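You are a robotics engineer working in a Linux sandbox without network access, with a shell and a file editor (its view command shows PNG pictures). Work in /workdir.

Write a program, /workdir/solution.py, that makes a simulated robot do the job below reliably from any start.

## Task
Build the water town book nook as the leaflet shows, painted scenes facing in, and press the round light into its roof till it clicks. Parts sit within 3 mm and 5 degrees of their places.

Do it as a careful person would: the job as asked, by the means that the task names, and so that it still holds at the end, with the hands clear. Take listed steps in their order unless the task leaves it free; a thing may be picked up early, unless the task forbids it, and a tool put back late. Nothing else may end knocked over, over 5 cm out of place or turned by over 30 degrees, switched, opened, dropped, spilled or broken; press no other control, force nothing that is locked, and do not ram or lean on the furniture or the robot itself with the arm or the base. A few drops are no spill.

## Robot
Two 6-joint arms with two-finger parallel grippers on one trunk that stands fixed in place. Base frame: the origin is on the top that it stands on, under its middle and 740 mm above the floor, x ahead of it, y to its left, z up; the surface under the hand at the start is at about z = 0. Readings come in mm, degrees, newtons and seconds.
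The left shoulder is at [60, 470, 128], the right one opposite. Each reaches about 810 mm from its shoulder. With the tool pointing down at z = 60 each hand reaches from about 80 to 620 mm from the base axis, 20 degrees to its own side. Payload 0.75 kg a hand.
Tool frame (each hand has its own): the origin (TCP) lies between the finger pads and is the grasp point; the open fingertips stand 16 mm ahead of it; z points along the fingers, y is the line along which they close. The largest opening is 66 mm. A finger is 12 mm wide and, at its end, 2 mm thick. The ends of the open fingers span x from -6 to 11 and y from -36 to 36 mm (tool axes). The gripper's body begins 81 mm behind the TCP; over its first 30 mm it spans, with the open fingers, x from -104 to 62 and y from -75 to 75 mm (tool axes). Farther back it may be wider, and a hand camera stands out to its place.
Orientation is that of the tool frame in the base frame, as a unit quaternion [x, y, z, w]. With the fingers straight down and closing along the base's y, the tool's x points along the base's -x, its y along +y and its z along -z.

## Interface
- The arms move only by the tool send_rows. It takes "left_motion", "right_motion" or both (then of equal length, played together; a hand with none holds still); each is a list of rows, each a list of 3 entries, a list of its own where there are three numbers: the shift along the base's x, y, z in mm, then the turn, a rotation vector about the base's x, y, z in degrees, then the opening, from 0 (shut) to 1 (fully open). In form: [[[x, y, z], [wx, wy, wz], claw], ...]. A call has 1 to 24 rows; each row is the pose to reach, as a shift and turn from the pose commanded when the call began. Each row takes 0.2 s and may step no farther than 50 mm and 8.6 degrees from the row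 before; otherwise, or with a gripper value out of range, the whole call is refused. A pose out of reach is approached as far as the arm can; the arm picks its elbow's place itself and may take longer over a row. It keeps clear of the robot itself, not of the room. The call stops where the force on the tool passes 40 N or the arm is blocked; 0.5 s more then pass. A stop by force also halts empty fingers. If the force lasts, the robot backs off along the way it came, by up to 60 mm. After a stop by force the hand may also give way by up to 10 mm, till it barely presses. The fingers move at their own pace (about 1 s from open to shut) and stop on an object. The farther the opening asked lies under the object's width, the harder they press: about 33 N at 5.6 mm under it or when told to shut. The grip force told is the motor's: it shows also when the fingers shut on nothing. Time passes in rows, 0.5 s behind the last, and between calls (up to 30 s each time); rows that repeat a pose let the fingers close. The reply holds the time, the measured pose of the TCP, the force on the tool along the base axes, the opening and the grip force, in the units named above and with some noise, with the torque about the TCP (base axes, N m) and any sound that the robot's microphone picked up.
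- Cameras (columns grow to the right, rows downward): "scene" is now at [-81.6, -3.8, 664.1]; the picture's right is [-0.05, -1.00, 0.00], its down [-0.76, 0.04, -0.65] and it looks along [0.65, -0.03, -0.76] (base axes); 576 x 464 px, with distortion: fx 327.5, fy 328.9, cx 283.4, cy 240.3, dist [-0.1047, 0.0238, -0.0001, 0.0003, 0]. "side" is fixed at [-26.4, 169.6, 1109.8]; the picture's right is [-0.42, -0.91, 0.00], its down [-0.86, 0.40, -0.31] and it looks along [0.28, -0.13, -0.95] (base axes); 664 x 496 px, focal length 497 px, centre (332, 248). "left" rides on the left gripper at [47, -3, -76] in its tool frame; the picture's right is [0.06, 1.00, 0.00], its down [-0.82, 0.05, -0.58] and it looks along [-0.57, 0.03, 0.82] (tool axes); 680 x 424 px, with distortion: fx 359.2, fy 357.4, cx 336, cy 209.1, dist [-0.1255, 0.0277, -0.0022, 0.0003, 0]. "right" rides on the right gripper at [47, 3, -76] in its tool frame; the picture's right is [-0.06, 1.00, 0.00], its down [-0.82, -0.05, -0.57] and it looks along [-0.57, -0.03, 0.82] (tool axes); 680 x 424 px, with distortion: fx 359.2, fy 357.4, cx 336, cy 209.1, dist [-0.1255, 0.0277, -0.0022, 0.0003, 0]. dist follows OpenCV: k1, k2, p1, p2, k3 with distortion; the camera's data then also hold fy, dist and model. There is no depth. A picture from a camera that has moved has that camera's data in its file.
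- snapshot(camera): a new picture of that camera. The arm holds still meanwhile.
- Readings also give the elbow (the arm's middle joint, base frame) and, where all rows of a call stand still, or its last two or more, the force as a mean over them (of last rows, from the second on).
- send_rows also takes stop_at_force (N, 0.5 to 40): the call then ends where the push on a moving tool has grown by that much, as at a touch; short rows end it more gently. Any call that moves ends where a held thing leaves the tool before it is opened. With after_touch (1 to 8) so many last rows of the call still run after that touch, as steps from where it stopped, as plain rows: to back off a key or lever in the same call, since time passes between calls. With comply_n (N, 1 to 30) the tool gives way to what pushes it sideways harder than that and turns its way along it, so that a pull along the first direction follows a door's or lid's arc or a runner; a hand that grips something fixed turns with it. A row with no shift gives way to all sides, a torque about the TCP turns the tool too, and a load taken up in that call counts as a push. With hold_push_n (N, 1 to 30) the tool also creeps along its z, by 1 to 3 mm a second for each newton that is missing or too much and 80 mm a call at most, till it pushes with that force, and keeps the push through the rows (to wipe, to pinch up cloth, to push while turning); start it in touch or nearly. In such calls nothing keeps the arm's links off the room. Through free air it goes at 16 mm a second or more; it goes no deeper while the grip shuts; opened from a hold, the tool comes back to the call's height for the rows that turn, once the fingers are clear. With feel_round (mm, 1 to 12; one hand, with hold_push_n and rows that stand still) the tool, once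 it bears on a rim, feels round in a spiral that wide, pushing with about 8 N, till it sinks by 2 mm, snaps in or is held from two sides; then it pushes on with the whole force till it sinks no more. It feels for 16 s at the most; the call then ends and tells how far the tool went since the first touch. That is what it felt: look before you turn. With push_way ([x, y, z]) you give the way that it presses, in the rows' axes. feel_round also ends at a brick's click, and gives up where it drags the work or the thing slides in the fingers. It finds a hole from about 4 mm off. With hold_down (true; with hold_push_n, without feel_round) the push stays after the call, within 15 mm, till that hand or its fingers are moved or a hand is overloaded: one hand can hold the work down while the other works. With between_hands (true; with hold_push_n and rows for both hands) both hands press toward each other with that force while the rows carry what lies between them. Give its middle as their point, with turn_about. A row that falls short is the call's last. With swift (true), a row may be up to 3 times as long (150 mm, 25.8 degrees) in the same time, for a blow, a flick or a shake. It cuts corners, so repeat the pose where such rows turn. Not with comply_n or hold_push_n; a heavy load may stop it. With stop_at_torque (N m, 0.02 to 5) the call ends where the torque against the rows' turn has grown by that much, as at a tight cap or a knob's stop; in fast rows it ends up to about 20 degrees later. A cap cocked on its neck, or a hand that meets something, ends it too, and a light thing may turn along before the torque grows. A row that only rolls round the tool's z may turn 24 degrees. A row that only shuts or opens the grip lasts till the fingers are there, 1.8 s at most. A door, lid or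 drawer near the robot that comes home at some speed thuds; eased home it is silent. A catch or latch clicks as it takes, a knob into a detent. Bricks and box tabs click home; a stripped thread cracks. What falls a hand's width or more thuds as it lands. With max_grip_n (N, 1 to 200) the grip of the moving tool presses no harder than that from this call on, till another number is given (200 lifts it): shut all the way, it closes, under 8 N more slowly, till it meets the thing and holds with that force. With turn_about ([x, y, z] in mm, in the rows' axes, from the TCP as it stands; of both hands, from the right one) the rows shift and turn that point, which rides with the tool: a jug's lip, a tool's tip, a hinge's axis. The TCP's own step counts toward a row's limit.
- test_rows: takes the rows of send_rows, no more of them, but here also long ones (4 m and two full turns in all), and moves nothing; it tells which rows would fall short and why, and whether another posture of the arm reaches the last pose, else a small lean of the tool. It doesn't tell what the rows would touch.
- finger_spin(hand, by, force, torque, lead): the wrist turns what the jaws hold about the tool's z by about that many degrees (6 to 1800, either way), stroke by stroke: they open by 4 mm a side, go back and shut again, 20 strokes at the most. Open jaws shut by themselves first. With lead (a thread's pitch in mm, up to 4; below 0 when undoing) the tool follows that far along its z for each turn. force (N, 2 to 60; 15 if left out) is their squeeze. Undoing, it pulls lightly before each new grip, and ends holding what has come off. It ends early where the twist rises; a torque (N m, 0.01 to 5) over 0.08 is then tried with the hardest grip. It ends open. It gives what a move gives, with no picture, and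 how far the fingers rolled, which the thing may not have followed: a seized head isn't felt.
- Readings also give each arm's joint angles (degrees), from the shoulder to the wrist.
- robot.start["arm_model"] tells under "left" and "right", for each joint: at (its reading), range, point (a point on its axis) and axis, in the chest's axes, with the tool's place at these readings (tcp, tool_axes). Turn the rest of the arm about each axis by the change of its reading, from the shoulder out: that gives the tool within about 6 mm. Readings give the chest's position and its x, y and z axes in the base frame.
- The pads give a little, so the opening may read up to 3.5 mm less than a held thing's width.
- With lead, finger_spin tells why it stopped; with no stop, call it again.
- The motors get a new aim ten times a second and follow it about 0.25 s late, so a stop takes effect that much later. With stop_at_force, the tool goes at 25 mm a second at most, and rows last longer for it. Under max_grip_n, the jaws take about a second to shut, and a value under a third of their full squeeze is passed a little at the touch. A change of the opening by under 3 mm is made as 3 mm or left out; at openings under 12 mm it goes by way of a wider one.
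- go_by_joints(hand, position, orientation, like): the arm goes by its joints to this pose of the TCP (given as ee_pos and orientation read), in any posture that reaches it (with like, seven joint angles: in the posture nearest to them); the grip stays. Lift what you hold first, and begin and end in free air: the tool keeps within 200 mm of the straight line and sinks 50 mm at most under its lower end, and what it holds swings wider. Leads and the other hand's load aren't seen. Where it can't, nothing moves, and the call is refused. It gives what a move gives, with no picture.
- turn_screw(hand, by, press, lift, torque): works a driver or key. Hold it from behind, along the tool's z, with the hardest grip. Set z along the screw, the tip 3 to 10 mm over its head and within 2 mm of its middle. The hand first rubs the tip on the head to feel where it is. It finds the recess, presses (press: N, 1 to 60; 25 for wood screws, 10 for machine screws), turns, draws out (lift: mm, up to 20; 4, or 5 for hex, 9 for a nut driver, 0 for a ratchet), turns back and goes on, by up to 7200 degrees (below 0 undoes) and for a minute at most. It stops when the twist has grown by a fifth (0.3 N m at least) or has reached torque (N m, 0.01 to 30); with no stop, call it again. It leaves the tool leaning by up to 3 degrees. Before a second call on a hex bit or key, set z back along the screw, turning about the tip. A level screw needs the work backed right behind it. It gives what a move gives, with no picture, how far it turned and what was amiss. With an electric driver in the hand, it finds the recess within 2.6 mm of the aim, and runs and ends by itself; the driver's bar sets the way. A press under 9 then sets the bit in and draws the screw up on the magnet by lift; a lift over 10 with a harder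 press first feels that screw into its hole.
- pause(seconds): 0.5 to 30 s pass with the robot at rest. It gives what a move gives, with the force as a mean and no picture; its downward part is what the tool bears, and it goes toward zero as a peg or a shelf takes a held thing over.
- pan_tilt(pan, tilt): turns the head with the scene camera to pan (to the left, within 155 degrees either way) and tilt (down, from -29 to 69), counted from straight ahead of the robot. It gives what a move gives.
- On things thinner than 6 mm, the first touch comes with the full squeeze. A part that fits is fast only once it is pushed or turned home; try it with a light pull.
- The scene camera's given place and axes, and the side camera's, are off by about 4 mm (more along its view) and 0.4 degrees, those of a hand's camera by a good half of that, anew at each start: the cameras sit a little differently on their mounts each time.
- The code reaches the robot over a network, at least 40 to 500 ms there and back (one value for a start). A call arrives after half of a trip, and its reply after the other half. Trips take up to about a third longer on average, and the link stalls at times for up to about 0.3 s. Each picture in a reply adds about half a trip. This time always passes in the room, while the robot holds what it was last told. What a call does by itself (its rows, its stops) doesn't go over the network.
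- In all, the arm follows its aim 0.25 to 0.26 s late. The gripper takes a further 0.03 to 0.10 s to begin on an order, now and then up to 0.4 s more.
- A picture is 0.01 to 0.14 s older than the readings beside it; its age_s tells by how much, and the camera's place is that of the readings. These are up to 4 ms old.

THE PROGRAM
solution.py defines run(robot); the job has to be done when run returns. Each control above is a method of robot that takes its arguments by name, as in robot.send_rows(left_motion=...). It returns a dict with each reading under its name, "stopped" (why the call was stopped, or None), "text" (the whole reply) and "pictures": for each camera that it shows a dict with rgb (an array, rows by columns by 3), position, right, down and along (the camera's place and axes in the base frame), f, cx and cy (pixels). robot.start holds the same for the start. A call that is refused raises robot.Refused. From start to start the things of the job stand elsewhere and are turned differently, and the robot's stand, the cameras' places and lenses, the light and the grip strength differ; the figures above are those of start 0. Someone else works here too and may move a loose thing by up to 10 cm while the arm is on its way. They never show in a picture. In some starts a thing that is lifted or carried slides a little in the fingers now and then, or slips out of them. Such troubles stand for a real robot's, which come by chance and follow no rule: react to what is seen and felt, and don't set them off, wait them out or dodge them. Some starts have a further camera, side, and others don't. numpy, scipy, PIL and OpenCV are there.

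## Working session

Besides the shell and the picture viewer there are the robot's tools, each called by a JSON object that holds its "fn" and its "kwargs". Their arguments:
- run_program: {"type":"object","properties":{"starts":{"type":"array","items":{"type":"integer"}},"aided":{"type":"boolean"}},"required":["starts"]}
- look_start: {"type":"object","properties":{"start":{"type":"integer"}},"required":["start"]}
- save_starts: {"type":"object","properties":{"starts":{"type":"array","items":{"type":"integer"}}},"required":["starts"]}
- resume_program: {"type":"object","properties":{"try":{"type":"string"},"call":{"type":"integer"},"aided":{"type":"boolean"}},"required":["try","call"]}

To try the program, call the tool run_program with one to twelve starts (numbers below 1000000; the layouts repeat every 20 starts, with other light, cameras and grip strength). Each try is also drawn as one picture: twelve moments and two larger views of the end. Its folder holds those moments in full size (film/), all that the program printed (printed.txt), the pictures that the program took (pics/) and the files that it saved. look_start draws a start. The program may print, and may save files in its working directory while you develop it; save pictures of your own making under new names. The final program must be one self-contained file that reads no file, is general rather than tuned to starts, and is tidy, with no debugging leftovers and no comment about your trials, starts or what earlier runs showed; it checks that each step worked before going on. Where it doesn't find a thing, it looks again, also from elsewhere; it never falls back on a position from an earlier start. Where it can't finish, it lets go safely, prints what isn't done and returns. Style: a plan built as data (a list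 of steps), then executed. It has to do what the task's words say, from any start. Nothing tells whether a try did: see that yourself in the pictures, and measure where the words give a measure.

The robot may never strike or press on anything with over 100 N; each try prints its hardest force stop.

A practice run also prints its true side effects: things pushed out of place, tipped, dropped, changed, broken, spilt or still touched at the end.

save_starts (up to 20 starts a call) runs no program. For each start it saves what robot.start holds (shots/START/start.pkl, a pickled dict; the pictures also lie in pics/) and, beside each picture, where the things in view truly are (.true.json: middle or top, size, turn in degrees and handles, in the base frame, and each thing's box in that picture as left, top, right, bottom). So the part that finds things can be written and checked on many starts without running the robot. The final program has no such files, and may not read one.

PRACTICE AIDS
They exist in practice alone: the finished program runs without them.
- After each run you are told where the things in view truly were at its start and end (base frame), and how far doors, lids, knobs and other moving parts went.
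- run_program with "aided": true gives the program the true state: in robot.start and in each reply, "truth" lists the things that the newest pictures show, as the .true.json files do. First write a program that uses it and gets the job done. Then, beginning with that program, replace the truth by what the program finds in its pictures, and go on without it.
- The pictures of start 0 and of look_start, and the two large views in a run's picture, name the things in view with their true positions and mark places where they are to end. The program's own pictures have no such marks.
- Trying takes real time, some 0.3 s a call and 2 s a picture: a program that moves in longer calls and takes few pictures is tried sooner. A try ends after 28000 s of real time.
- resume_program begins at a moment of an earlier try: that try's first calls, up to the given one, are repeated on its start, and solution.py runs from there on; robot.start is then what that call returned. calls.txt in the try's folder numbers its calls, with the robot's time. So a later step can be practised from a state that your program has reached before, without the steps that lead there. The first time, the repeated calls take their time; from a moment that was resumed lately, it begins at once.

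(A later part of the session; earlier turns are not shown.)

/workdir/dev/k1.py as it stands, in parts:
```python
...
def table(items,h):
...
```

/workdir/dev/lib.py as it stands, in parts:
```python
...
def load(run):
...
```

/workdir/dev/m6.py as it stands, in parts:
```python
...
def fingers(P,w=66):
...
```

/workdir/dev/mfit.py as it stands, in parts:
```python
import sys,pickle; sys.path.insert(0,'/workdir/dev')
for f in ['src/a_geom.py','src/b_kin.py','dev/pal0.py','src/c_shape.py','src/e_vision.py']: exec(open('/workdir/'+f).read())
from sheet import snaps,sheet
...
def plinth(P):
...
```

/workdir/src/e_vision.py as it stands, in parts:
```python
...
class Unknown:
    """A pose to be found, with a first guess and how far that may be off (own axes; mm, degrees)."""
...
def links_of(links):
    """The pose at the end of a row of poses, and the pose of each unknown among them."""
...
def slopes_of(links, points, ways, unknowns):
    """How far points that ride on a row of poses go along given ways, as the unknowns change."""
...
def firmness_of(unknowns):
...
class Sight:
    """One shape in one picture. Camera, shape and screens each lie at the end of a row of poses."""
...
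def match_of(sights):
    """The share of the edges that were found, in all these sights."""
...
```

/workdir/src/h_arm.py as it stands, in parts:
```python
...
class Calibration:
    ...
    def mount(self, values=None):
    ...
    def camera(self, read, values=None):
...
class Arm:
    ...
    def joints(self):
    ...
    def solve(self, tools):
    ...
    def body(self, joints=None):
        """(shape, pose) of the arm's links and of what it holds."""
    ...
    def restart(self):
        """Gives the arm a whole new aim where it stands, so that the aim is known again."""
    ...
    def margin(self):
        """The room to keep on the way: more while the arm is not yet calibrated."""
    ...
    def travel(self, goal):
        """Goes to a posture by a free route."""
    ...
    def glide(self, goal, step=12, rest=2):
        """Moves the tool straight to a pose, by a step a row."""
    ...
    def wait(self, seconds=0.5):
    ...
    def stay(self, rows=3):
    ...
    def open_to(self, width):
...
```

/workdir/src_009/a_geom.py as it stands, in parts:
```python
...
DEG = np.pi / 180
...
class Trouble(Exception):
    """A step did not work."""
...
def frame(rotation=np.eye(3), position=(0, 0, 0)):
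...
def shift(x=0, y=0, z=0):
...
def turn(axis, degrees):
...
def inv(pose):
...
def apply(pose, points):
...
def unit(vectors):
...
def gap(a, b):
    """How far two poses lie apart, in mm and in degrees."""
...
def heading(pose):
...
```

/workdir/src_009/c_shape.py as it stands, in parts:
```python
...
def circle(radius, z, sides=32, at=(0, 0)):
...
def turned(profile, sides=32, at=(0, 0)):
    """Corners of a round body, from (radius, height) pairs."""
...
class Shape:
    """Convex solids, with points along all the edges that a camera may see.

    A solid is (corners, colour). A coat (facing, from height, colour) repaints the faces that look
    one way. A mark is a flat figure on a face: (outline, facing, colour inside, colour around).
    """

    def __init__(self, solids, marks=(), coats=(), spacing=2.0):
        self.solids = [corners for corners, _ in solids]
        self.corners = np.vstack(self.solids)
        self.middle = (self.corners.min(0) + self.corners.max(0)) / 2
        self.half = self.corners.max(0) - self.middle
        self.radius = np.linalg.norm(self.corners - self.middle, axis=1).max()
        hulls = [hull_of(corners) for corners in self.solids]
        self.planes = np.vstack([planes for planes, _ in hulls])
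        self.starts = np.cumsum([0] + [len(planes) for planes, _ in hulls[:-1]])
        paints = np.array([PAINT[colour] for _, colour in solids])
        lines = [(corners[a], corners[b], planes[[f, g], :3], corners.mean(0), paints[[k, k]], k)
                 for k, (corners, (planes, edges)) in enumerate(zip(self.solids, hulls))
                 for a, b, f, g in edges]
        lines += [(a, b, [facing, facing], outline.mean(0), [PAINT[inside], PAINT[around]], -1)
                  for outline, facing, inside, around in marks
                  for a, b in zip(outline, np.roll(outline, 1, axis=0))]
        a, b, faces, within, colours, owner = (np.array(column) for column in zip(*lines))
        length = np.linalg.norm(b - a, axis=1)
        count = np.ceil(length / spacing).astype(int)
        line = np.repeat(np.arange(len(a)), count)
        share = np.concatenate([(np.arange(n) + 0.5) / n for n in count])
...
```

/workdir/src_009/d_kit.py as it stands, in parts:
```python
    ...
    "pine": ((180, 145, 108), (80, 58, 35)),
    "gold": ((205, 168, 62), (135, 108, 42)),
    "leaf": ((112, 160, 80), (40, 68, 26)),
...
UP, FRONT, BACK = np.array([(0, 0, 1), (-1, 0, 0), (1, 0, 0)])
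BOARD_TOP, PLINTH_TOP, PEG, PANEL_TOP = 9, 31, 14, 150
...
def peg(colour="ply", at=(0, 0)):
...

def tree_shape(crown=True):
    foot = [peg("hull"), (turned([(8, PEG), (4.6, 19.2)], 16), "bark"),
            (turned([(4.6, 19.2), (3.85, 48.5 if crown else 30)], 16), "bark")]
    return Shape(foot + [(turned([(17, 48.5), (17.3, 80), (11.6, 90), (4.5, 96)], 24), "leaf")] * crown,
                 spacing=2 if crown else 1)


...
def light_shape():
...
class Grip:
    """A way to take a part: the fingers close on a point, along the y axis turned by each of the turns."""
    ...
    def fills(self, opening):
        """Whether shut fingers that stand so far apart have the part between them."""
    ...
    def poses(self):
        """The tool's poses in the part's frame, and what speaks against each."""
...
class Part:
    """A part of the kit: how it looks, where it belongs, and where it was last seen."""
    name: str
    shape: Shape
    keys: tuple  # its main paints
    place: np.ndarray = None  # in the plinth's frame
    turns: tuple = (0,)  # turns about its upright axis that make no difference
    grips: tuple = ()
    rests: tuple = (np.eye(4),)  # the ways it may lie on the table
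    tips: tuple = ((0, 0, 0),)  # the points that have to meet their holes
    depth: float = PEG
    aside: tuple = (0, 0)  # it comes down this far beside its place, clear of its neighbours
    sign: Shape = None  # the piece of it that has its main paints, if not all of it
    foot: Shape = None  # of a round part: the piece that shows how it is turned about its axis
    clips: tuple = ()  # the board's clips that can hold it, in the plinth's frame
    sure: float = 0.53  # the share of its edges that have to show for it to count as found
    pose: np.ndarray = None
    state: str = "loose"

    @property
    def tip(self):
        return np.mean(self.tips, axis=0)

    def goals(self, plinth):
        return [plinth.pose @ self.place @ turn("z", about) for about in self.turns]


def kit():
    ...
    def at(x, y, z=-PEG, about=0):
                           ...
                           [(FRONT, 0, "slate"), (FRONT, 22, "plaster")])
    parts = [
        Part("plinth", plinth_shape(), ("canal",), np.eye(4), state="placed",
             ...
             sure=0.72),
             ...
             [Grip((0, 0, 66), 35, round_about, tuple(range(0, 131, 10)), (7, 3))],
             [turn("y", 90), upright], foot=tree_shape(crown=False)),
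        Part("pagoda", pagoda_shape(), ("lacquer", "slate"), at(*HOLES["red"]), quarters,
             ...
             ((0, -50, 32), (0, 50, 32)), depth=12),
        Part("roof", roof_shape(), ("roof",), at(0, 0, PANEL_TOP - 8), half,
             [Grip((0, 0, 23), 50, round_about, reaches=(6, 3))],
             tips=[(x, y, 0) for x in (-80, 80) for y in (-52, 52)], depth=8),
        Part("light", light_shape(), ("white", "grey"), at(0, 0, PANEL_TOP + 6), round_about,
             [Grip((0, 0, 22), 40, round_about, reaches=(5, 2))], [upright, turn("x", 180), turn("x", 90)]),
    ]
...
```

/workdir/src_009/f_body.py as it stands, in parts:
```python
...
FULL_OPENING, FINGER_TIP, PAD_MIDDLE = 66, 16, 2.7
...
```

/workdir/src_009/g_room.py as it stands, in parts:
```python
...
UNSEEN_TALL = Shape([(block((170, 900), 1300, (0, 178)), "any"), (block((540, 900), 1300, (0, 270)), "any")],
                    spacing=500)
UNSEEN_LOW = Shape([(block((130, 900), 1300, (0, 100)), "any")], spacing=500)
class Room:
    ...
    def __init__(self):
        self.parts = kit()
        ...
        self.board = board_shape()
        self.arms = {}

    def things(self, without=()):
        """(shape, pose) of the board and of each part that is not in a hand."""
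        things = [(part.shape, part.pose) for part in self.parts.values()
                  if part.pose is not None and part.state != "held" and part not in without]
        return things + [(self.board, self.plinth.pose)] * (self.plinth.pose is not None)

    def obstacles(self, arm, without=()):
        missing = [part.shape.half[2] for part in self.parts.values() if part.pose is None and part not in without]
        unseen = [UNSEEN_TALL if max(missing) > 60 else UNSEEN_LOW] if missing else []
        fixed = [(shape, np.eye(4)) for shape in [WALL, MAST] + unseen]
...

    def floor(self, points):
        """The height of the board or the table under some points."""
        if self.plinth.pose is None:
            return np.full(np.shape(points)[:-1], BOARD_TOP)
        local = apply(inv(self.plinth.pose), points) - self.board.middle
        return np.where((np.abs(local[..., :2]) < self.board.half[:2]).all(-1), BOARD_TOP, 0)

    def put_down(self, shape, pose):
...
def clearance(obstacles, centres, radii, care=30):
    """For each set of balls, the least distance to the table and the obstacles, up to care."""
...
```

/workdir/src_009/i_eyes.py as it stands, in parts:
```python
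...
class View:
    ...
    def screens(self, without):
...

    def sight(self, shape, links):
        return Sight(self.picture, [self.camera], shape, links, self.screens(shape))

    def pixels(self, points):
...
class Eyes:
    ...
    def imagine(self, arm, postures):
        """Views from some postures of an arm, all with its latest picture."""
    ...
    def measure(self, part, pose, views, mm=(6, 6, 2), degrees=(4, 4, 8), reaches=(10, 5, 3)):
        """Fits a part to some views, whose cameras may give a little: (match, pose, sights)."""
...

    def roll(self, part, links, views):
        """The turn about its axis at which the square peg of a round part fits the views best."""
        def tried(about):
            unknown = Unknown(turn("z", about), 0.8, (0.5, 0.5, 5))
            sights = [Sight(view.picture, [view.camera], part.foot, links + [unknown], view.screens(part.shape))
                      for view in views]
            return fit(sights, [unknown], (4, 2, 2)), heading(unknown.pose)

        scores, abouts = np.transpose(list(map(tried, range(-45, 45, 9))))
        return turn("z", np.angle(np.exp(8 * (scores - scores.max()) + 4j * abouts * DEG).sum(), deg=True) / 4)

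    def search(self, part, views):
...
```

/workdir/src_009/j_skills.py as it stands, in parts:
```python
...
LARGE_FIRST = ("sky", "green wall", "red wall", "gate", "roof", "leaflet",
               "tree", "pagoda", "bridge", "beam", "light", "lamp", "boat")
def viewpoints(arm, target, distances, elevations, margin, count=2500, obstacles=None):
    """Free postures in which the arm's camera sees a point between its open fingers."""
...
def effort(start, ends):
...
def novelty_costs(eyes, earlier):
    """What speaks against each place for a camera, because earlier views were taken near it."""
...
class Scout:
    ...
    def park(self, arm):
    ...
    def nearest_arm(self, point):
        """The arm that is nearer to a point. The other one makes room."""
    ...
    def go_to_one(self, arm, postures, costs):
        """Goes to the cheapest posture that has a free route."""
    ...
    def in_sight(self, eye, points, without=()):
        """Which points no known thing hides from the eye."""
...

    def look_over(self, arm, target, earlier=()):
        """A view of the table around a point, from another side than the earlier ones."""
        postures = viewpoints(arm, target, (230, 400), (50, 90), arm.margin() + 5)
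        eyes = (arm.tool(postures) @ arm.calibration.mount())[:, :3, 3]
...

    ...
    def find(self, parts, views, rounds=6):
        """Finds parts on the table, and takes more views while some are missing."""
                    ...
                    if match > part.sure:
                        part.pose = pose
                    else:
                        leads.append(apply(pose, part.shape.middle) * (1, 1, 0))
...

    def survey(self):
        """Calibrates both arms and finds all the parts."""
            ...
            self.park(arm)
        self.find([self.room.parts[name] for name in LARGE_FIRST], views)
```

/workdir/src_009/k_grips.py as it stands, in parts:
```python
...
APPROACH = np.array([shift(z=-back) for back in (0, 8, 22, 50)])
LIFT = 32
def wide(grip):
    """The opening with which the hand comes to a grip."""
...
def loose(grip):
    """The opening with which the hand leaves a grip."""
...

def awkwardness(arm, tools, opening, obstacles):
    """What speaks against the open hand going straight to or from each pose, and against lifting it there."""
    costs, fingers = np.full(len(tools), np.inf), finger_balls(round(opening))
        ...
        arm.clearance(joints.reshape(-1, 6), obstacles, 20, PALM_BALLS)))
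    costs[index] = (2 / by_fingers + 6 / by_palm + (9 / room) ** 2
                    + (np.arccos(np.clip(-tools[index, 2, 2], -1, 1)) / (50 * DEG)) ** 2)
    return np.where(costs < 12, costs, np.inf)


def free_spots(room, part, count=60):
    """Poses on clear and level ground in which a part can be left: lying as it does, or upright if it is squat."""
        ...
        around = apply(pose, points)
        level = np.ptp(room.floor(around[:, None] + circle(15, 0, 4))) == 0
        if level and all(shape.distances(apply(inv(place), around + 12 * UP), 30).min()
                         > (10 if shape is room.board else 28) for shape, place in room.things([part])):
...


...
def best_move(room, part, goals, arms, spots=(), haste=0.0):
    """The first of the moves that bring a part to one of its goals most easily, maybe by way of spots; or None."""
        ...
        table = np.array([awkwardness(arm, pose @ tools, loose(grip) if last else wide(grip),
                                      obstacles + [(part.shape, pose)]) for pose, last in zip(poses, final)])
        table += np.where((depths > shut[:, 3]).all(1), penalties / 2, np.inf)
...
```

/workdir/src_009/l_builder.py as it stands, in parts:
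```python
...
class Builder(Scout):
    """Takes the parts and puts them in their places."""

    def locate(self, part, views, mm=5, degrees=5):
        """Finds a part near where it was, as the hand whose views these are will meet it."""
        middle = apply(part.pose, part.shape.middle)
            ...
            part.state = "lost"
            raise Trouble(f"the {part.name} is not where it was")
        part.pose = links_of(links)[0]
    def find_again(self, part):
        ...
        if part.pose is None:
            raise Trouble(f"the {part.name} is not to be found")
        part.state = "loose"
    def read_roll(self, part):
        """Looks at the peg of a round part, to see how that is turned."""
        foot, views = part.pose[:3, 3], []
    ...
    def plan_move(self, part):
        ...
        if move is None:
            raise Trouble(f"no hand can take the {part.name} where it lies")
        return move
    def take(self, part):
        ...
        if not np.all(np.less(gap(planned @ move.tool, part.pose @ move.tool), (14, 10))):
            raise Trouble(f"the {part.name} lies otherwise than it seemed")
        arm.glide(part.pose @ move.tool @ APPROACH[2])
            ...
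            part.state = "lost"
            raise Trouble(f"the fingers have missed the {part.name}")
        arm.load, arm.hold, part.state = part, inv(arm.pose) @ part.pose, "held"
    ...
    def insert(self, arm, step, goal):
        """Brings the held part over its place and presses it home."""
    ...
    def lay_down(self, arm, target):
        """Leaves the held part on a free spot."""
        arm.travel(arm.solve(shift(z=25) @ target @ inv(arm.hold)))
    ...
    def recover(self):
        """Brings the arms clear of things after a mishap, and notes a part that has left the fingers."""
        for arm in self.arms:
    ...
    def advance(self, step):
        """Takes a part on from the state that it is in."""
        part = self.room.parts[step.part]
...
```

View /workdir/v/a.png

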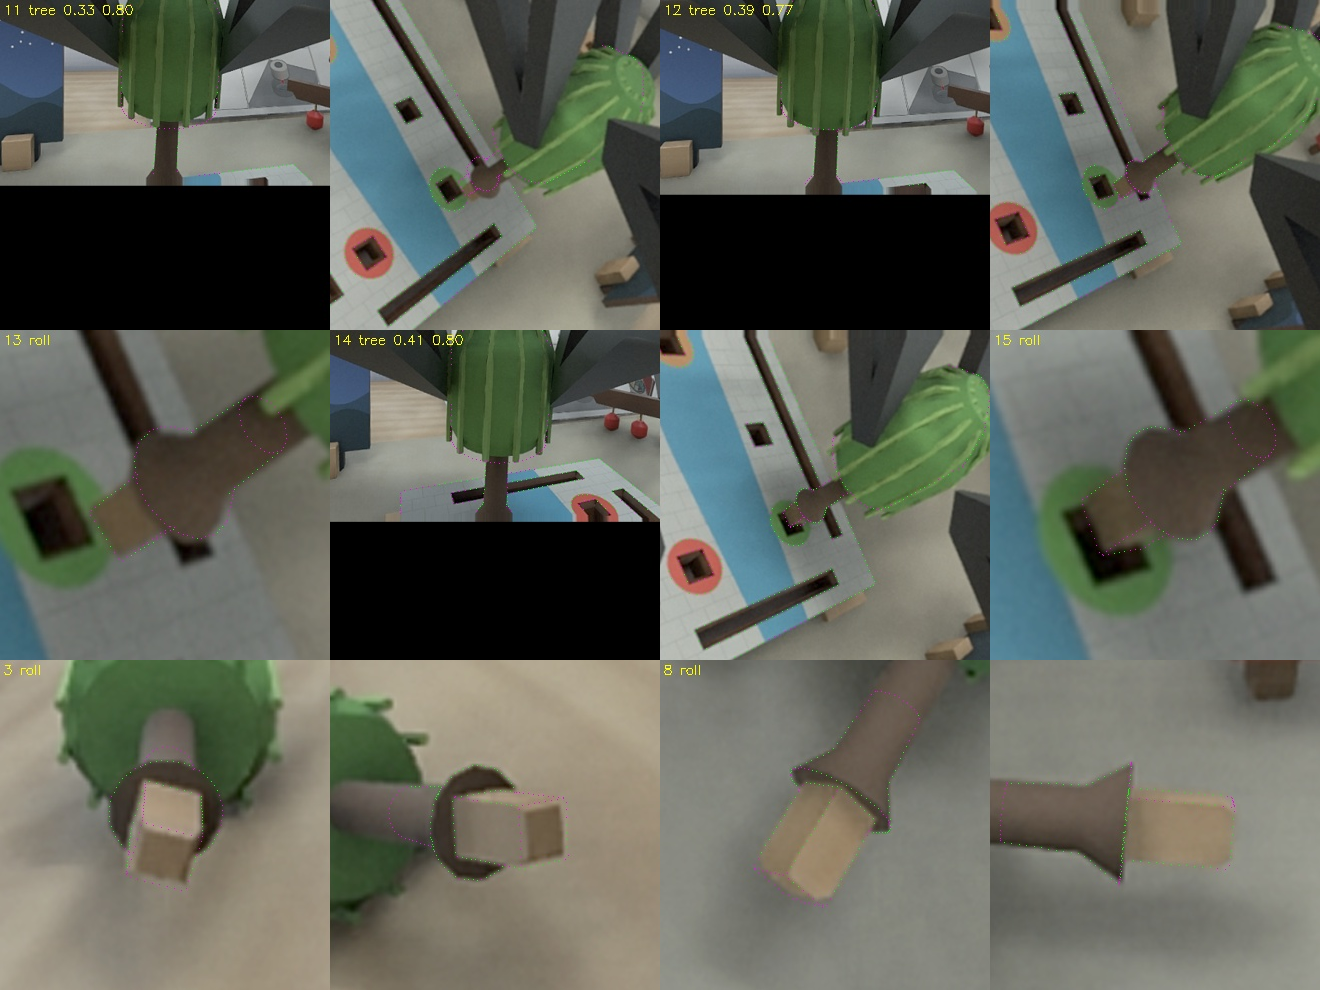

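```bash
cd /workdir
python - <<'E'
def sub(f,a,b):
    s=open('src/'+f).read(); assert s.count(a)==1,(f,a,s.count(a)); open('src/'+f,'w').write(s.replace(a,b))
# shapes
sub('c_shape.py','''    one way. A mark is a flat figure on a face: (outline, facing, colour inside, colour around).
    """

    def __init__(self, solids, marks=(), coats=(), spacing=2.0):''','''    one way. A mark is a flat figure on a face: (outline, facing, colour inside, colour around).
    Solids of the vague colour hide what is behind them, but have no edges to look for.
    """

    def __init__(self, solids, marks=(), coats=(), spacing=2.0, vague=None):''')
sub('c_shape.py','''                 for a, b, f, g in edges]''','''                 for a, b, f, g in edges if solids[k][1] != vague]''')
sub('d_kit.py','''def tree_shape(crown=True):
    foot = [peg("hull"), (turned([(8, PEG), (4.6, 19.2)], 16), "bark"),
            (turned([(4.6, 19.2), (3.85, 48.5 if crown else 30)], 16), "bark")]
    return Shape(foot + [(turned([(17, 48.5), (17.3, 80), (11.6, 90), (4.5, 96)], 24), "leaf")] * crown,
                 spacing=2 if crown else 1)
''','''def tree_shape(**options):
    return Shape([peg("tan"), (turned([(8, PEG), (4.6, 19.2)], 16), "bark"),
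                  (turned([(4.6, 19.2), (3.85, 48.5)], 16), "bark"),
                  (turned([(17, 48.5), (17.3, 80), (11.6, 90), (4.5, 96)], 24), "leaf")], **options)
''')
sub('d_kit.py','''    "gold": (''','''    "tan": ((205, 172, 132), (72, 54, 36)),
    "gold": (''')
sub('d_kit.py','''[turn("y", 90), upright], foot=tree_shape(crown=False)),''','''[turn("y", 90), upright], foot=tree_shape(spacing=1, vague="leaf"), there=0.26),''')
sub('d_kit.py','''    foot: Shape = None  # of a round part: the piece that shows how it is turned about its axis
''','''    foot: Shape = None  # of a ragged round part: the trim piece that shows just how it stands and is turned
''')
sub('d_kit.py','''    pose: np.ndarray = None
    state: str = "loose"

    @property
    def tip(self):
        return np.mean(self.tips, axis=0)

    def goals(self, plinth):
        return [plinth.pose @ self.place @ turn("z", about) for about in self.turns]
''','''    there: float = 0.47  # and for it to count as still there
    play: tuple = ((0.3, 0.4, 0.2), (0.2, 1, 0.2))  # how far it may be off when placed (own axes; mm, degrees)
    pose: np.ndarray = None
    state: str = "lost"  # or loose, held, placed

    @property
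    def tip(self):
        return np.mean(self.tips, axis=0)

    @property
    def top(self):
        """Its highest corners."""
        return self.shape.corners[self.shape.corners[:, 2] > self.shape.corners[:, 2].max() - 0.1]

    def goals(self, plinth):
        return [plinth.pose @ self.place @ turn("z", about) for about in self.turns]

    def goal_near(self, plinth, pose):
        """Its place, turned as nearly like a pose as may be."""
        goal = min(self.goals(plinth), key=lambda goal: gap(goal, pose)[1])
        return goal @ turn("z", heading(inv(goal) @ pose)) if len(self.turns) > 4 else goal

    def misses(self, pose, goal):
        """How far its tips lie from those at a goal."""
        return apply(pose, self.tips) - apply(goal, self.tips)

    def is_in(self, pose, goal):
        """Whether all its tips have entered their holes."""
        misses = self.misses(pose, goal)
        return misses[:, 2].max() < self.depth - 4 and np.abs(misses[:, :2]).max() < 4.5 and misses[:, 2].min() > -8

    def sits(self, pose, goal):
        """Whether it is home, and upright if it is a panel."""
        lean = (apply(inv(goal) @ pose, self.top)[:, 0] - self.top[:, 0]).mean() if self.clips else 0
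        return max(np.abs(self.misses(pose, goal)).max(), abs(lean)) < 2.3 and gap(pose, goal)[1] < 9
''')
sub('d_kit.py','''at(0, 0, PANEL_TOP - 8), half,
             [Grip((0, 0, 23), 50, round_about, reaches=(6, 3))],
             tips=[(x, y, 0) for x in (-80, 80) for y in (-52, 52)], depth=8),
        Part("light", light_shape(), ("white", "grey"), at(0, 0, PANEL_TOP + 6), round_about,
             [Grip((0, 0, 22), 40, round_about, reaches=(5, 2))], [upright, turn("x", 180), turn("x", 90)]),''','''at(0, 0, PANEL_TOP - 10), half,
             [Grip((0, 0, 23), 50, round_about, reaches=(6, 3))],
             tips=[(x, y, 0) for x in (-80, 80) for y in (-52, 52)], depth=10, play=((1.5, 1.5, 0.5), 0.4)),
        Part("light", light_shape(), ("white", "grey"), at(0, 0, PANEL_TOP + 4), tuple(range(0, 360, 45)),
             [Grip((0, 0, 22), 40, round_about, reaches=(5, 2))], [upright, turn("x", 90)]),''')
# room
sub('g_room.py','''        self.arms = {}

''','''        self.arms = {}
        self.surveyed = self.clicked = False

    def take_in(self, reply):
        for arm in self.arms.values():
            arm.take_in(reply)
        self.clicked |= any(sound in str(reply.get("heard")) for sound in ("snap", "click"))

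''')
sub('g_room.py','''        unseen = [UNSEEN_TALL if max(missing) > 60 else UNSEEN_LOW] if missing else []''','''        unseen = [UNSEEN_TALL if max(missing) > 60 else UNSEEN_LOW] if missing and not self.surveyed else []''')
sub('g_room.py','''        """The height of the board or the table under some points."""
        if self.plinth.pose is None:
            return np.full(np.shape(points)[:-1], BOARD_TOP)
        local = apply(inv(self.plinth.pose), points) - self.board.middle
        return np.where((np.abs(local[..., :2]) < self.board.half[:2]).all(-1), BOARD_TOP, 0)
''','''        """The height of the plinth, the board or the table under some points."""
        if self.plinth.pose is None:
            return np.full(np.shape(points)[:-1], BOARD_TOP)
        local = apply(inv(self.plinth.pose), points)
        over = [(np.abs(local - shape.middle) < shape.half)[..., :2].all(-1) for shape in (self.plinth.shape, self.board)]
        return np.select(over, (PLINTH_TOP, BOARD_TOP))
''')
# eyes
sub('i_eyes.py','''    def sight(self, shape, links):
        return Sight(self.picture, [self.camera], shape, links, self.screens(shape))
''','''    def sight(self, shape, links, piece=None):
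        return Sight(self.picture, [self.camera], piece or shape, links, self.screens(shape))
''')
sub('i_eyes.py','''    def roll(self, part, links, views):
        """The turn about its axis at which the square peg of a round part fits the views best."""
        def tried(about):
            unknown = Unknown(turn("z", about), 0.8, (0.5, 0.5, 5))
            sights = [Sight(view.picture, [view.camera], part.foot, links + [unknown], view.screens(part.shape))
                      for view in views]
            return fit(sights, [unknown], (4, 2, 2)), heading(unknown.pose)

        scores, abouts = np.transpose(list(map(tried, range(-45, 45, 9))))
        return turn("z", np.angle(np.exp(8 * (scores - scores.max()) + 4j * abouts * DEG).sum(), deg=True) / 4)
''','''    def roll(self, part, pose, views, doubt):
        """The pose of a round part, turned about its axis till its square peg fits the views best."""
        def tried(about):
            unknown = Unknown(turn("z", about), 0.8, (0.5, 0.5, 5))
            sights = [view.sight(part.shape, [pose, unknown], part.foot) for view in views]
            return fit(sights, [unknown], (4, 2, 2)), heading(unknown.pose)

        scores, abouts = np.transpose(list(map(tried, range(-45, 45, 9))))
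        scores = 6 * scores - 0.5 * (abouts / doubt) ** 2
        return pose @ turn("z", np.angle(np.exp(scores - scores.max() + 4j * abouts * DEG).sum(), deg=True) / 4)
''')
# scout
sub('j_skills.py','''                        part.pose = pose
''','''                        part.pose, part.state = pose, "loose"
''')
sub('j_skills.py','''        self.find([self.room.parts[name] for name in LARGE_FIRST], views)
''','''        self.find([self.room.parts[name] for name in LARGE_FIRST], views)
        self.room.surveyed = True
''')
sub('j_skills.py','''    def look_over(self, arm, target, earlier=()):
        """A view of the table around a point, from another side than the earlier ones."""
        postures = viewpoints(arm, target, (230, 400), (50, 90), arm.margin() + 5)''','''    def look_over(self, arm, target, earlier=(), distances=(230, 400)):
        """A view of what is around a point, from above and from another side than the earlier ones."""
        postures = viewpoints(arm, target, distances, (50, 90), arm.margin() + 5)''')
# grips
sub('k_grips.py','''def awkwardness(arm, tools, opening, obstacles):
    """What speaks against the open hand going straight to or from each pose, and against lifting it there."""''','''def awkwardness(arm, tools, opening, obstacles, fine):
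    """What speaks against the open hand going straight to or from each pose, and against lifting it there.

    For fine work the elbow should be well bent.
    """''')
sub('k_grips.py','''    costs[index] = (2 / by_fingers + 6 / by_palm + (9 / room) ** 2
''','''    costs[index] = (2 / by_fingers + 6 / by_palm + (9 / room) ** 2 + fine * (32 * DEG / joints[:, 0, 2]) ** 4 * 2
''')
sub('k_grips.py','''obstacles + [(part.shape, pose)]) for pose, last in zip(poses, final)])''','''obstacles + [(part.shape, pose)], last) for pose, last in zip(poses, final)])''')
sub('k_grips.py','''        level = np.ptp(room.floor(around[:, None] + circle(15, 0, 4))) == 0
''','''        floor = room.floor(around[:, None] + circle(15, 0, 4))
        level = floor.min() == floor.max() < PLINTH_TOP
''')
E
cat > src/l_fitting.py <<'E'


# ------------------------------------------------------------------ putting a held part into its place

class Study:
    """Some parts and the plinth, fitted together to some views. Each part lies at the end of a row of poses."""

    def __init__(self, room, views, links, seats):
        self.plinth, self.seats = room.plinth, seats
        self.links = {**links, room.plinth: [room.plinth.pose]}
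        self.links.update({seat: [Unknown(seat.pose, *seat.play)] for seat in seats})
        unknowns = [link for row in self.links.values() for link in row if isinstance(link, Unknown)]
        self.unknowns = list(dict.fromkeys(unknowns + [view.camera for view in views]))
        self.sights = [sight for view in views for sight in self.sights_in(view)]

    def sights_in(self, view):
        return [view.sight(part.shape, links, part.foot) for part, links in self.links.items()]

    def pose(self, part):
        return links_of(self.links[part])[0]

    def fit(self, reaches=(9, 4, 3)):
        fit(self.sights, self.unknowns, reaches)

    def match(self, parts):
        shapes = [part.foot or part.shape for part in parts]
        return match_of([sight for sight in self.sights if sight.shape in shapes])

    def shows(self, part):
        """Whether a part and what it goes onto were found."""
        return self.match([part]) > 0.33 and self.match([self.plinth] + self.seats) > 0.4

    def doubts(self, part, views):
        """How far a part's tips would be in doubt, with each of these views added."""
        points = part.tips if len(part.tips) > 1 else circle(12, 0, 2)
        tips = np.repeat(apply(self.pose(part), points), 3, axis=0)
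        ways = np.tile(np.diag([1, 1, 0.5]), (len(points), 1))
        slopes = slopes_of(self.links[part], tips, ways, self.unknowns)
        for seat in self.seats:
            slopes -= slopes_of(self.links[seat], tips, ways, self.unknowns) / len(self.seats)
        known, doubts = firmness_of(self.unknowns) + sum(sight.firmness(self.unknowns) for sight in self.sights), []
        for view in views:
            firmness = (block_diag(known, firmness_of([view.camera]))
                        + sum(sight.firmness(self.unknowns + [view.camera]) for sight in self.sights_in(view)))
            doubts.append(np.trace(slopes @ np.linalg.inv(firmness)[:-6, :-6] @ slopes.T) / len(points))
        return np.sqrt(doubts)

    def goal(self, part):
        """Where a part belongs, shifted as far as the tops of its seats are off their places."""
        def middle(poses):
            tops = np.vstack([apply(pose, seat.top) for seat, pose in zip(self.seats, poses)])
            return (tops.min(0) + tops.max(0)) / 2

        goal = part.goal_near(self.plinth, self.pose(part))
        if not self.seats or part in self.seats:
            return goal
        off = (middle([inv(self.plinth.pose) @ self.pose(seat) for seat in self.seats])
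               - middle([seat.place for seat in self.seats]))
        return shift(*self.plinth.pose[:3, :3] @ off) @ goal


class Fitting:
    """One hand puts what it holds into its place, while the other hand's camera watches.

    Heights are those of the part's tips over the mouths of their holes.
    """
    TWISTS = ((0, 4), (-4, 8), (-8, 0))  # tried on a part whose turn is hard to see

    def __init__(self, scout, arm, seats, goal):
        self.scout, self.eyes, self.arm, self.seats, self.goal = scout, scout.eyes, arm, seats, goal
        self.part, self.helper, self.earlier = arm.load, arm.other, []
        self.weights = np.r_[1, 1, 0.4, np.full(3, max(20, 0.5 * self.part.shape.radius))]

    @property
    def pose(self):
        return self.arm.pose @ self.arm.hold

    @property
    def height(self):
        return self.part.misses(self.pose, self.goal)[:, 2].max() - self.part.depth

    def tool(self, height, aside=0.0, twist=0.0):
        offset = aside * self.scout.plinth.pose[:3, :2] @ self.part.aside + (self.part.depth + height) * UP
        return shift(*offset) @ self.goal @ turn("z", twist) @ inv(self.arm.hold)

    def settle(self, height, aside=0.0, twist=0.0, within=0.8, tries=4):
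        tip = apply(self.arm.hold, self.part.tip)
        self.arm.settle(self.tool(height, aside, twist), tip, self.weights, within, tries, free=height > 0)

    def bear(self, newtons):
        self.arm.bear(apply(self.pose, self.part.tip), newtons)

    def study(self, views, give=1.0):
        """The first of the views is the holding hand's own."""
        slip = Unknown(np.eye(4), give * np.array([2, 1, 2]), give * np.array([2, 4, 2]))
        roll = [Unknown(np.eye(4), 0.01, (0.01, 0.01, 8))] * bool(self.part.foot)
        return Study(self.scout.room, views, {self.part: views[0].tool + [slip, self.arm.hold] + roll}, self.seats)

    def post_helper(self, known=()):
        """Brings the helper's camera to where it adds most to the views that are known."""
        arm, helper, part, tool = self.arm, self.helper, self.part, self.tool(-self.part.depth)
        later = [thing for pose in (tool, tool @ APPROACH[-1]) for thing in arm.body(arm.solve(pose))]
        target = apply(self.goal, part.tip) + (part.depth + part.shape.radius / 5) * UP
        postures = viewpoints(helper, target, (110 + part.shape.radius / 2, 300), (10, 65), helper.margin() + 3, 8000,
                              self.scout.room.obstacles(helper) + later)[:70]
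        views = self.eyes.imagine(helper, postures)
        doubts = self.study(self.eyes.imagine(arm, arm.joints[None]) + list(known)).doubts(part, views)
        novelty = novelty_costs(np.reshape([view.camera.pose[:3, 3] for view in views], (-1, 3)), self.earlier)
        helper.claw = 1.0
        self.scout.go_to_one(helper, postures, 3 * np.log(doubts) + novelty / 4 + effort(helper.joints, postures) / 2000)

    def sight(self, twice=False, give=1.0):
        """Measures how the part stands and where it has to go: by one view of the helper, or by two."""
        self.arm.wait()
        views = [self.eyes.take(self.helper.hand)]
        if twice:
            self.earlier += views
            self.post_helper(views)
            views.append(self.eyes.take(self.helper.hand))
        study = self.study([self.eyes.take(self.arm.hand)] + views, give)
        study.fit((9, 4, 3) if give < 2 else (22, 10, 4, 3))
        if not study.shows(self.part):
            raise Trouble(f"the cameras do not make out the held {self.part.name}")
        pose = study.pose(self.part)
        if self.part.foot:
            was = heading(inv(pose) @ self.pose)
            pose = self.eyes.roll(self.part, pose @ turn("z", was), views, 8 if twice else 3)
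        self.arm.hold, self.goal = inv(self.arm.pose) @ pose, study.goal(self.part)

    def dive(self, twist):
        """Lowers the part with a light push. Lifts it again unless it goes in, and tells which."""
        self.settle(2, 0.06, twist)
        self.settle(-3, 0, twist, tries=1)
        self.bear(6)
        if -4.5 < self.height < -1.5:
            self.bear(8)
        if self.height < -4.5:
            self.settle(-self.part.depth, 0, twist, tries=2)
            self.bear(7)
            self.sight()
            if self.part.is_in(self.pose, self.goal):
                return True
        self.arm.glide(shift(z=6 - self.part.misses(self.pose, self.goal)[:, 2].min() + self.part.depth) @ self.arm.pose, 4)
        return False

    def enter(self):
        self.settle(8, 1, within=1.5)
        if any(self.part.aside):
            self.settle(5, 0.3, within=1.2)
        for twists in self.TWISTS:
            self.settle(4, 0.1, within=1.2)
            self.sight(twice=True)
            if any(self.dive(twist if self.part.foot else 0) for twist in twists):
                return
        raise Trouble(f"the {self.part.name} does not go in")

    def run(self):
        """Leaves the part home and upright, with no strain in the arm."""
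        if not self.part.is_in(self.pose, self.goal):
            self.arm.travel(self.arm.solve(self.tool(20, 1)))
        self.post_helper()
        self.sight(give=2.5)
        if not self.part.is_in(self.pose, self.goal):
            self.enter()
        for newtons in (8, 12, 16):
            if self.height > 2 - self.part.depth:
                self.bear(newtons)
        if self.part.clips:
            self.arm.settle(self.tool(-self.part.depth), np.zeros(3), np.array([1, 1, 0.2, 20, 20, 20]), 1, 3, free=False)
        self.bear(0)
E
git mv 2>/dev/null; rm src/l_builder.py src/m_plan.py
cat > src/m_builder.py <<'E'


# ------------------------------------------------------------------ taking, placing and mending

REACHING = np.array([1, 1, 1, 30, 30, 30])  # how much each way of missing counts when the hand reaches for a thing


class Builder(Scout):
    """Takes the parts and puts them in their places."""

    def __init__(self, robot):
        super().__init__(robot)
        self.move = self.origin = None

    def is_in(self, part, pose):
        return part.is_in(pose, part.goal_near(self.plinth, pose))

    # Looking

    def locate(self, part, views, mm=5, degrees=5):
        """Finds a part near where it was, as the hand whose views these are will meet it."""
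        middle = apply(part.pose, part.shape.middle)
        unknown = Unknown(shift(*middle), (mm, mm, 2.5), degrees)
        links = [unknown, shift(*-middle) @ part.pose]
        sights = [view.sight(part.shape, links) for view in views]
        fit(sights, [unknown], (24, 12, 5, 3) if mm > 2 else (8, 4, 3))
        if match_of(sights) < part.there:
            part.state = "lost"
            raise Trouble(f"the {part.name} is not where it was")
        pose = links_of(links)[0]
        part.pose = pose @ turn("z", heading(inv(pose) @ part.pose)) if part.foot else pose

    def find_again(self, part):
        """Looks for a part where it last was, and then all over the table."""
        last, part.pose, views = part.pose, None, [self.eyes.take("scene")]
        if last is not None:
            around = apply(last, part.shape.middle)
            if self.is_in(part, last):
                last = part.goal_near(self.plinth, last)
            else:
                around[2] = min(around[2], 30)
            arm = self.nearest_arm(around)
            part.pose = last if self.is_in(part, last) else None
            for _ in range(3):
                with contextlib.suppress(Trouble):
                    views.append(self.look_over(arm, around, views))
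            match, pose, _ = self.eyes.measure(part, last, views[1:], 3, 3)
            part.pose, part.state = (pose, "loose") if match > part.sure + 0.07 else (None, "lost")
        self.find([part], views)
        if part.pose is None:
            raise Trouble(f"the {part.name} is not to be found")

    def read_roll(self, part):
        """Looks at the peg of a round part, to see how that is turned."""
        foot, views = part.pose[:3, 3], []
        arm = self.nearest_arm(foot)
        for _ in range(2):
            postures = viewpoints(arm, foot, (140, 230), (25, 80), arm.margin() + 3, 6000)
            eyes = (arm.tool(postures) @ arm.calibration.mount())[:, :3, 3]
            costs = unit(eyes - foot) @ part.pose[:3, 2] + np.linalg.norm(eyes - foot, axis=1) / 150
            costs += [3 * (1 - self.in_sight(eye, foot + circle(7, 0, 4), [part]).mean()) for eye in eyes]
            self.go_to_one(arm, postures, costs + novelty_costs(eyes, views) / 2)
            views.append(self.eyes.take(arm.hand))
        self.locate(part, views[:1])
        self.locate(part, views, 2, 2)
        part.pose = self.eyes.roll(part, part.pose, views, 90)

    def judge(self, study, part):
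        """Notes a part as placed if a study shows it to sit well, else as loose."""
        pose, goal = study.pose(part), study.goal(part)
        part.state = "placed" if part.sits(pose, goal) else "loose"
        part.pose = goal if part.state == "placed" and part.clips else pose

    def check(self, part, seats):
        """Looks, from where both hands are, whether a part sits in its place."""
        self.move.arm.wait()
        views = [self.eyes.take(arm.hand) for arm in self.arms]
        study = Study(self.room, views, {part: [part.pose, Unknown(np.eye(4), (1.5, 1.5, 4), 2)]}, seats)
        study.fit((14, 6, 3, 3))
        if not study.shows(part):
            part.state = "lost"
            raise Trouble(f"the {part.name} is not to be seen in its place")
        self.judge(study, part)

    def inspect(self, panels):
        """Looks from both sides whether the placed panels still stand upright."""
        target, views = apply(self.plinth.pose, (0, 0, PANEL_TOP - 30)), []
        for arm in self.arms:
            self.park(arm.other)
            arm.claw = 1.0
            views.append(self.look_over(arm, target, distances=(190, 300)))
        study = Study(self.room, views, {}, [part for part in self.room.parts.values()
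                                             if part.clips and part.state == "placed"])
        study.fit((16, 8, 4, 3))
        for panel in panels:
            self.judge(study, panel)

    # Handling

    def plan_move(self, part):
        for arm in self.arms:
            self.park(arm)
        goals = part.goals(self.plinth)
        move = best_move(self.room, part, goals, self.arms)
        for count, dear in ((50, 6), (150, 14)):
            if (move is None or move.cost > dear) and not part.clips and not self.is_in(part, part.pose):
                move = best_move(self.room, part, goals, self.arms, free_spots(self.room, part, count))
        if move is None:
            raise Trouble(f"no hand can take the {part.name} where it lies")
        return move

    def take(self, part):
        """Takes a part, and lifts it unless it stands in its holes already."""
        inside = self.is_in(part, part.pose)
        if part.foot and not inside:
            self.read_roll(part)
        move, planned = self.plan_move(part), part.pose
        arm = move.arm
        arm.claw = wide(move.grip) / FULL_OPENING
        arm.travel(arm.solve(planned @ move.tool @ APPROACH[-1]))
        views = [self.eyes.take(arm.hand)]
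        self.locate(part, views)
        if not np.all(np.less(gap(planned @ move.tool, part.pose @ move.tool), (14, 10))):
            raise Trouble(f"the {part.name} lies otherwise than it seemed")
        arm.glide(part.pose @ move.tool @ APPROACH[2])
        arm.wait()
        self.locate(part, views + [self.eyes.take(arm.hand)], 2, 2)
        arm.settle(part.pose @ move.tool @ APPROACH[1], np.zeros(3), REACHING, 1.5, 2)
        arm.settle(part.pose @ move.tool, np.zeros(3), REACHING, 1.1, 3)
        arm.open_to(0)
        arm.stay()
        if not move.grip.fills(arm.opening):
            arm.open_to(wide(move.grip))
            part.state = "lost"
            raise Trouble(f"the fingers have missed the {part.name}")
        arm.load, arm.hold, part.state = part, inv(arm.pose) @ part.pose, "held"
        self.move, self.origin = move, part.pose
        if not inside:
            arm.glide(shift(z=LIFT) @ arm.pose, 6)

    def let_go(self, opening):
        arm, part = self.move.arm, self.move.arm.load
        part.pose, part.state, arm.load = arm.pose @ arm.hold, "loose", None
        arm.open_to(opening)
        arm.glide(arm.pose @ APPROACH[-1], 7)

    def lay_down(self, target):
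        """Leaves the held part on a free spot."""
        arm, weights = self.move.arm, np.array([0.3, 0.3, 1, 50, 50, 20])
        self.park(arm.other)
        arm.travel(arm.solve(shift(z=28) @ target @ inv(arm.hold)))
        arm.settle(shift(z=7) @ target @ inv(arm.hold), np.zeros(3), weights, 1.2, 3)
        arm.settle(shift(z=1) @ target @ inv(arm.hold), np.zeros(3), weights, 1.2, 1, free=False)
        for newtons in (3, 0):
            arm.bear(apply(arm.pose @ arm.hold, arm.load.shape.middle), newtons)
        self.let_go(wide(self.move.grip))

    def press(self, part):
        """Presses on the rim of a round part with both fingertips, harder and harder till it clicks."""
        arm, lean = self.move.arm, frame((self.move.target @ self.move.tool)[:3, :3])
        tip = np.array([PAD_MIDDLE - 5 * np.clip(6 * lean[2, 0], -1, 1), 0, FINGER_TIP])

        def tool(height):
            return shift(*apply(part.pose, part.top).mean(0) + height * UP) @ lean @ shift(*-tip)

        arm.claw = (self.move.grip.width - 15) / FULL_OPENING
        arm.travel(arm.solve(tool(30)))
        self.locate(part, [self.eyes.take(arm.hand)], 2, 2)
        for height, tries in ((8, 2), (3, 4), (-1, 1)):
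            arm.settle(tool(height), tip, REACHING, 1, tries, free=height > 0)
        for newtons in (6, 11, 16, 21, 26, 32):
            if not self.room.clicked:
                arm.bear(apply(arm.pose, tip), newtons)
        arm.bear(apply(arm.pose, tip), 0)
        arm.glide(shift(z=35) @ arm.pose, 7)

    # One step of the plan

    def recover(self):
        """Brings the arms clear of things after a mishap, and notes a part that has left the fingers."""
        for arm in self.arms:
            part = arm.load
            with contextlib.suppress(Trouble):
                if part:
                    arm.stay()
                if part and (self.is_in(part, arm.pose @ arm.hold) or not self.move.grip.fills(arm.opening)):
                    self.let_go(loose(self.move.grip))
                    part.state = "lost"
                if arm.clearance(arm.joints[None], self.room.obstacles(arm), 15)[0] < 12:
                    arm.glide(shift(z=LIFT) @ arm.pose if arm.load else arm.pose @ APPROACH[-1], 7)
            if arm.adrift:
                with contextlib.suppress(Trouble):
                    arm.restart()

    def advance(self, step):
        """Takes a part on from the state that it is in."""
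        part, seats = self.room.parts[step.part], [self.room.parts[name] for name in step.onto]
        panels = [seat for seat in seats if seat.clips]
        if part.state == "lost":
            self.find_again(part)
        if part.state == "held" and panels:
            self.lay_down(self.origin)
        if part.state == "loose" and panels and not self.is_in(part, part.pose):
            self.inspect(panels)
            for panel in panels:
                self.do(Step(panel.name), 2)
        if part.state == "loose":
            self.take(part)
        if part.state == "held" and not self.move.final:
            self.lay_down(self.move.target)
        if part.state == "held":
            Fitting(self, self.move.arm, seats, self.move.target).run()
            self.let_go(loose(self.move.grip))
            self.check(part, seats)
        if step.clicks and not self.room.clicked and self.is_in(part, part.pose):
            self.press(part)
            self.check(part, seats)

    def do(self, step, tries=7):
        """Tells whether a step is done, after as many tries as it takes."""
        part = self.room.parts[step.part]
        self.room.clicked = False
        for _ in range(tries):
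            if part.state == "placed" and (self.room.clicked or not step.clicks):
                return True
            try:
                self.advance(step)
            except Trouble as trouble:
                print(f"{step.part}: {trouble}")
                self.recover()
        return part.state in ("placed", "loose") and self.is_in(part, part.pose) and self.room.clicked >= step.clicks

    def finish(self):
        """Puts back what a hand still holds, and takes both hands away."""
        self.recover()
        if any(arm.load for arm in self.arms):
            with contextlib.suppress(Trouble):
                self.lay_down(self.origin)
        for arm in self.arms:
            with contextlib.suppress(Trouble):
                self.park(arm)
E
cat > src/n_plan.py <<'E'


# ------------------------------------------------------------------ the plan

@dataclass
class Step:
    part: str
    onto: tuple = ()  # what it rests on, if not the plinth
    clicks: bool = False  # whether it has to be pressed till it clicks


PLAN = [
    Step("tree"),
    Step("pagoda"),
    Step("bridge"),
    Step("boat"),
    Step("lamp"),
    Step("sky"),
    Step("green wall"),
    Step("red wall"),
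    Step("gate"),
    Step("beam", onto=("green wall", "red wall")),
    Step("roof", onto=("sky", "green wall", "red wall", "gate")),
    Step("light", onto=("roof",), clicks=True),
]


def run(robot):
    builder, to_do = Builder(robot), list(PLAN)
    try:
        builder.survey()
        while to_do and builder.do(to_do[0]):
            to_do.pop(0)
    except Trouble as trouble:
        print(trouble)
    builder.finish()
    print("Not done: " + ", ".join(step.part for step in to_do) if to_do else "The book nook is built.")
E
grep -n "Refused" src/*.py; python - <<'E'
import sys; sys.path.insert(0,'/workdir/dev')
import json,glob
d=json.load(open(glob.glob('/workdir/shots/0/pics/*.true.json')[0]))
for t in d['things']: print(t['name'],t['size'],[k for k in t if k not in('name','centre','size','yaw','tilt','foot_top_z','box')])
E
```

```text
red pagoda [34.0, 34.0, 100.0] []
willow tree [36.0, 36.0, 96.0] []
lamp post [15.0, 15.0, 78.0] []
canal boat [18.0, 44.0, 37.0] []
arched bridge [80.0, 20.0, 46.0] []
night sky panel [105.0, 5.0, 164.0] []
moon gate panel [105.0, 5.0, 164.0] []
green side wall [5.0, 150.0, 164.0] []
red side wall [5.0, 150.0, 164.0] []
lantern beam [105.0, 15.0, 44.0] []
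nook roof [119.0, 175.0, 28.0] []
round light [40.0, 40.0, 26.0] []
nook plinth [124.0, 180.0, 22.0] []
nook kit board [840.0, 300.0, 56.0] []
book nook leaflet [420.0, 193.0, 265.0] []
```

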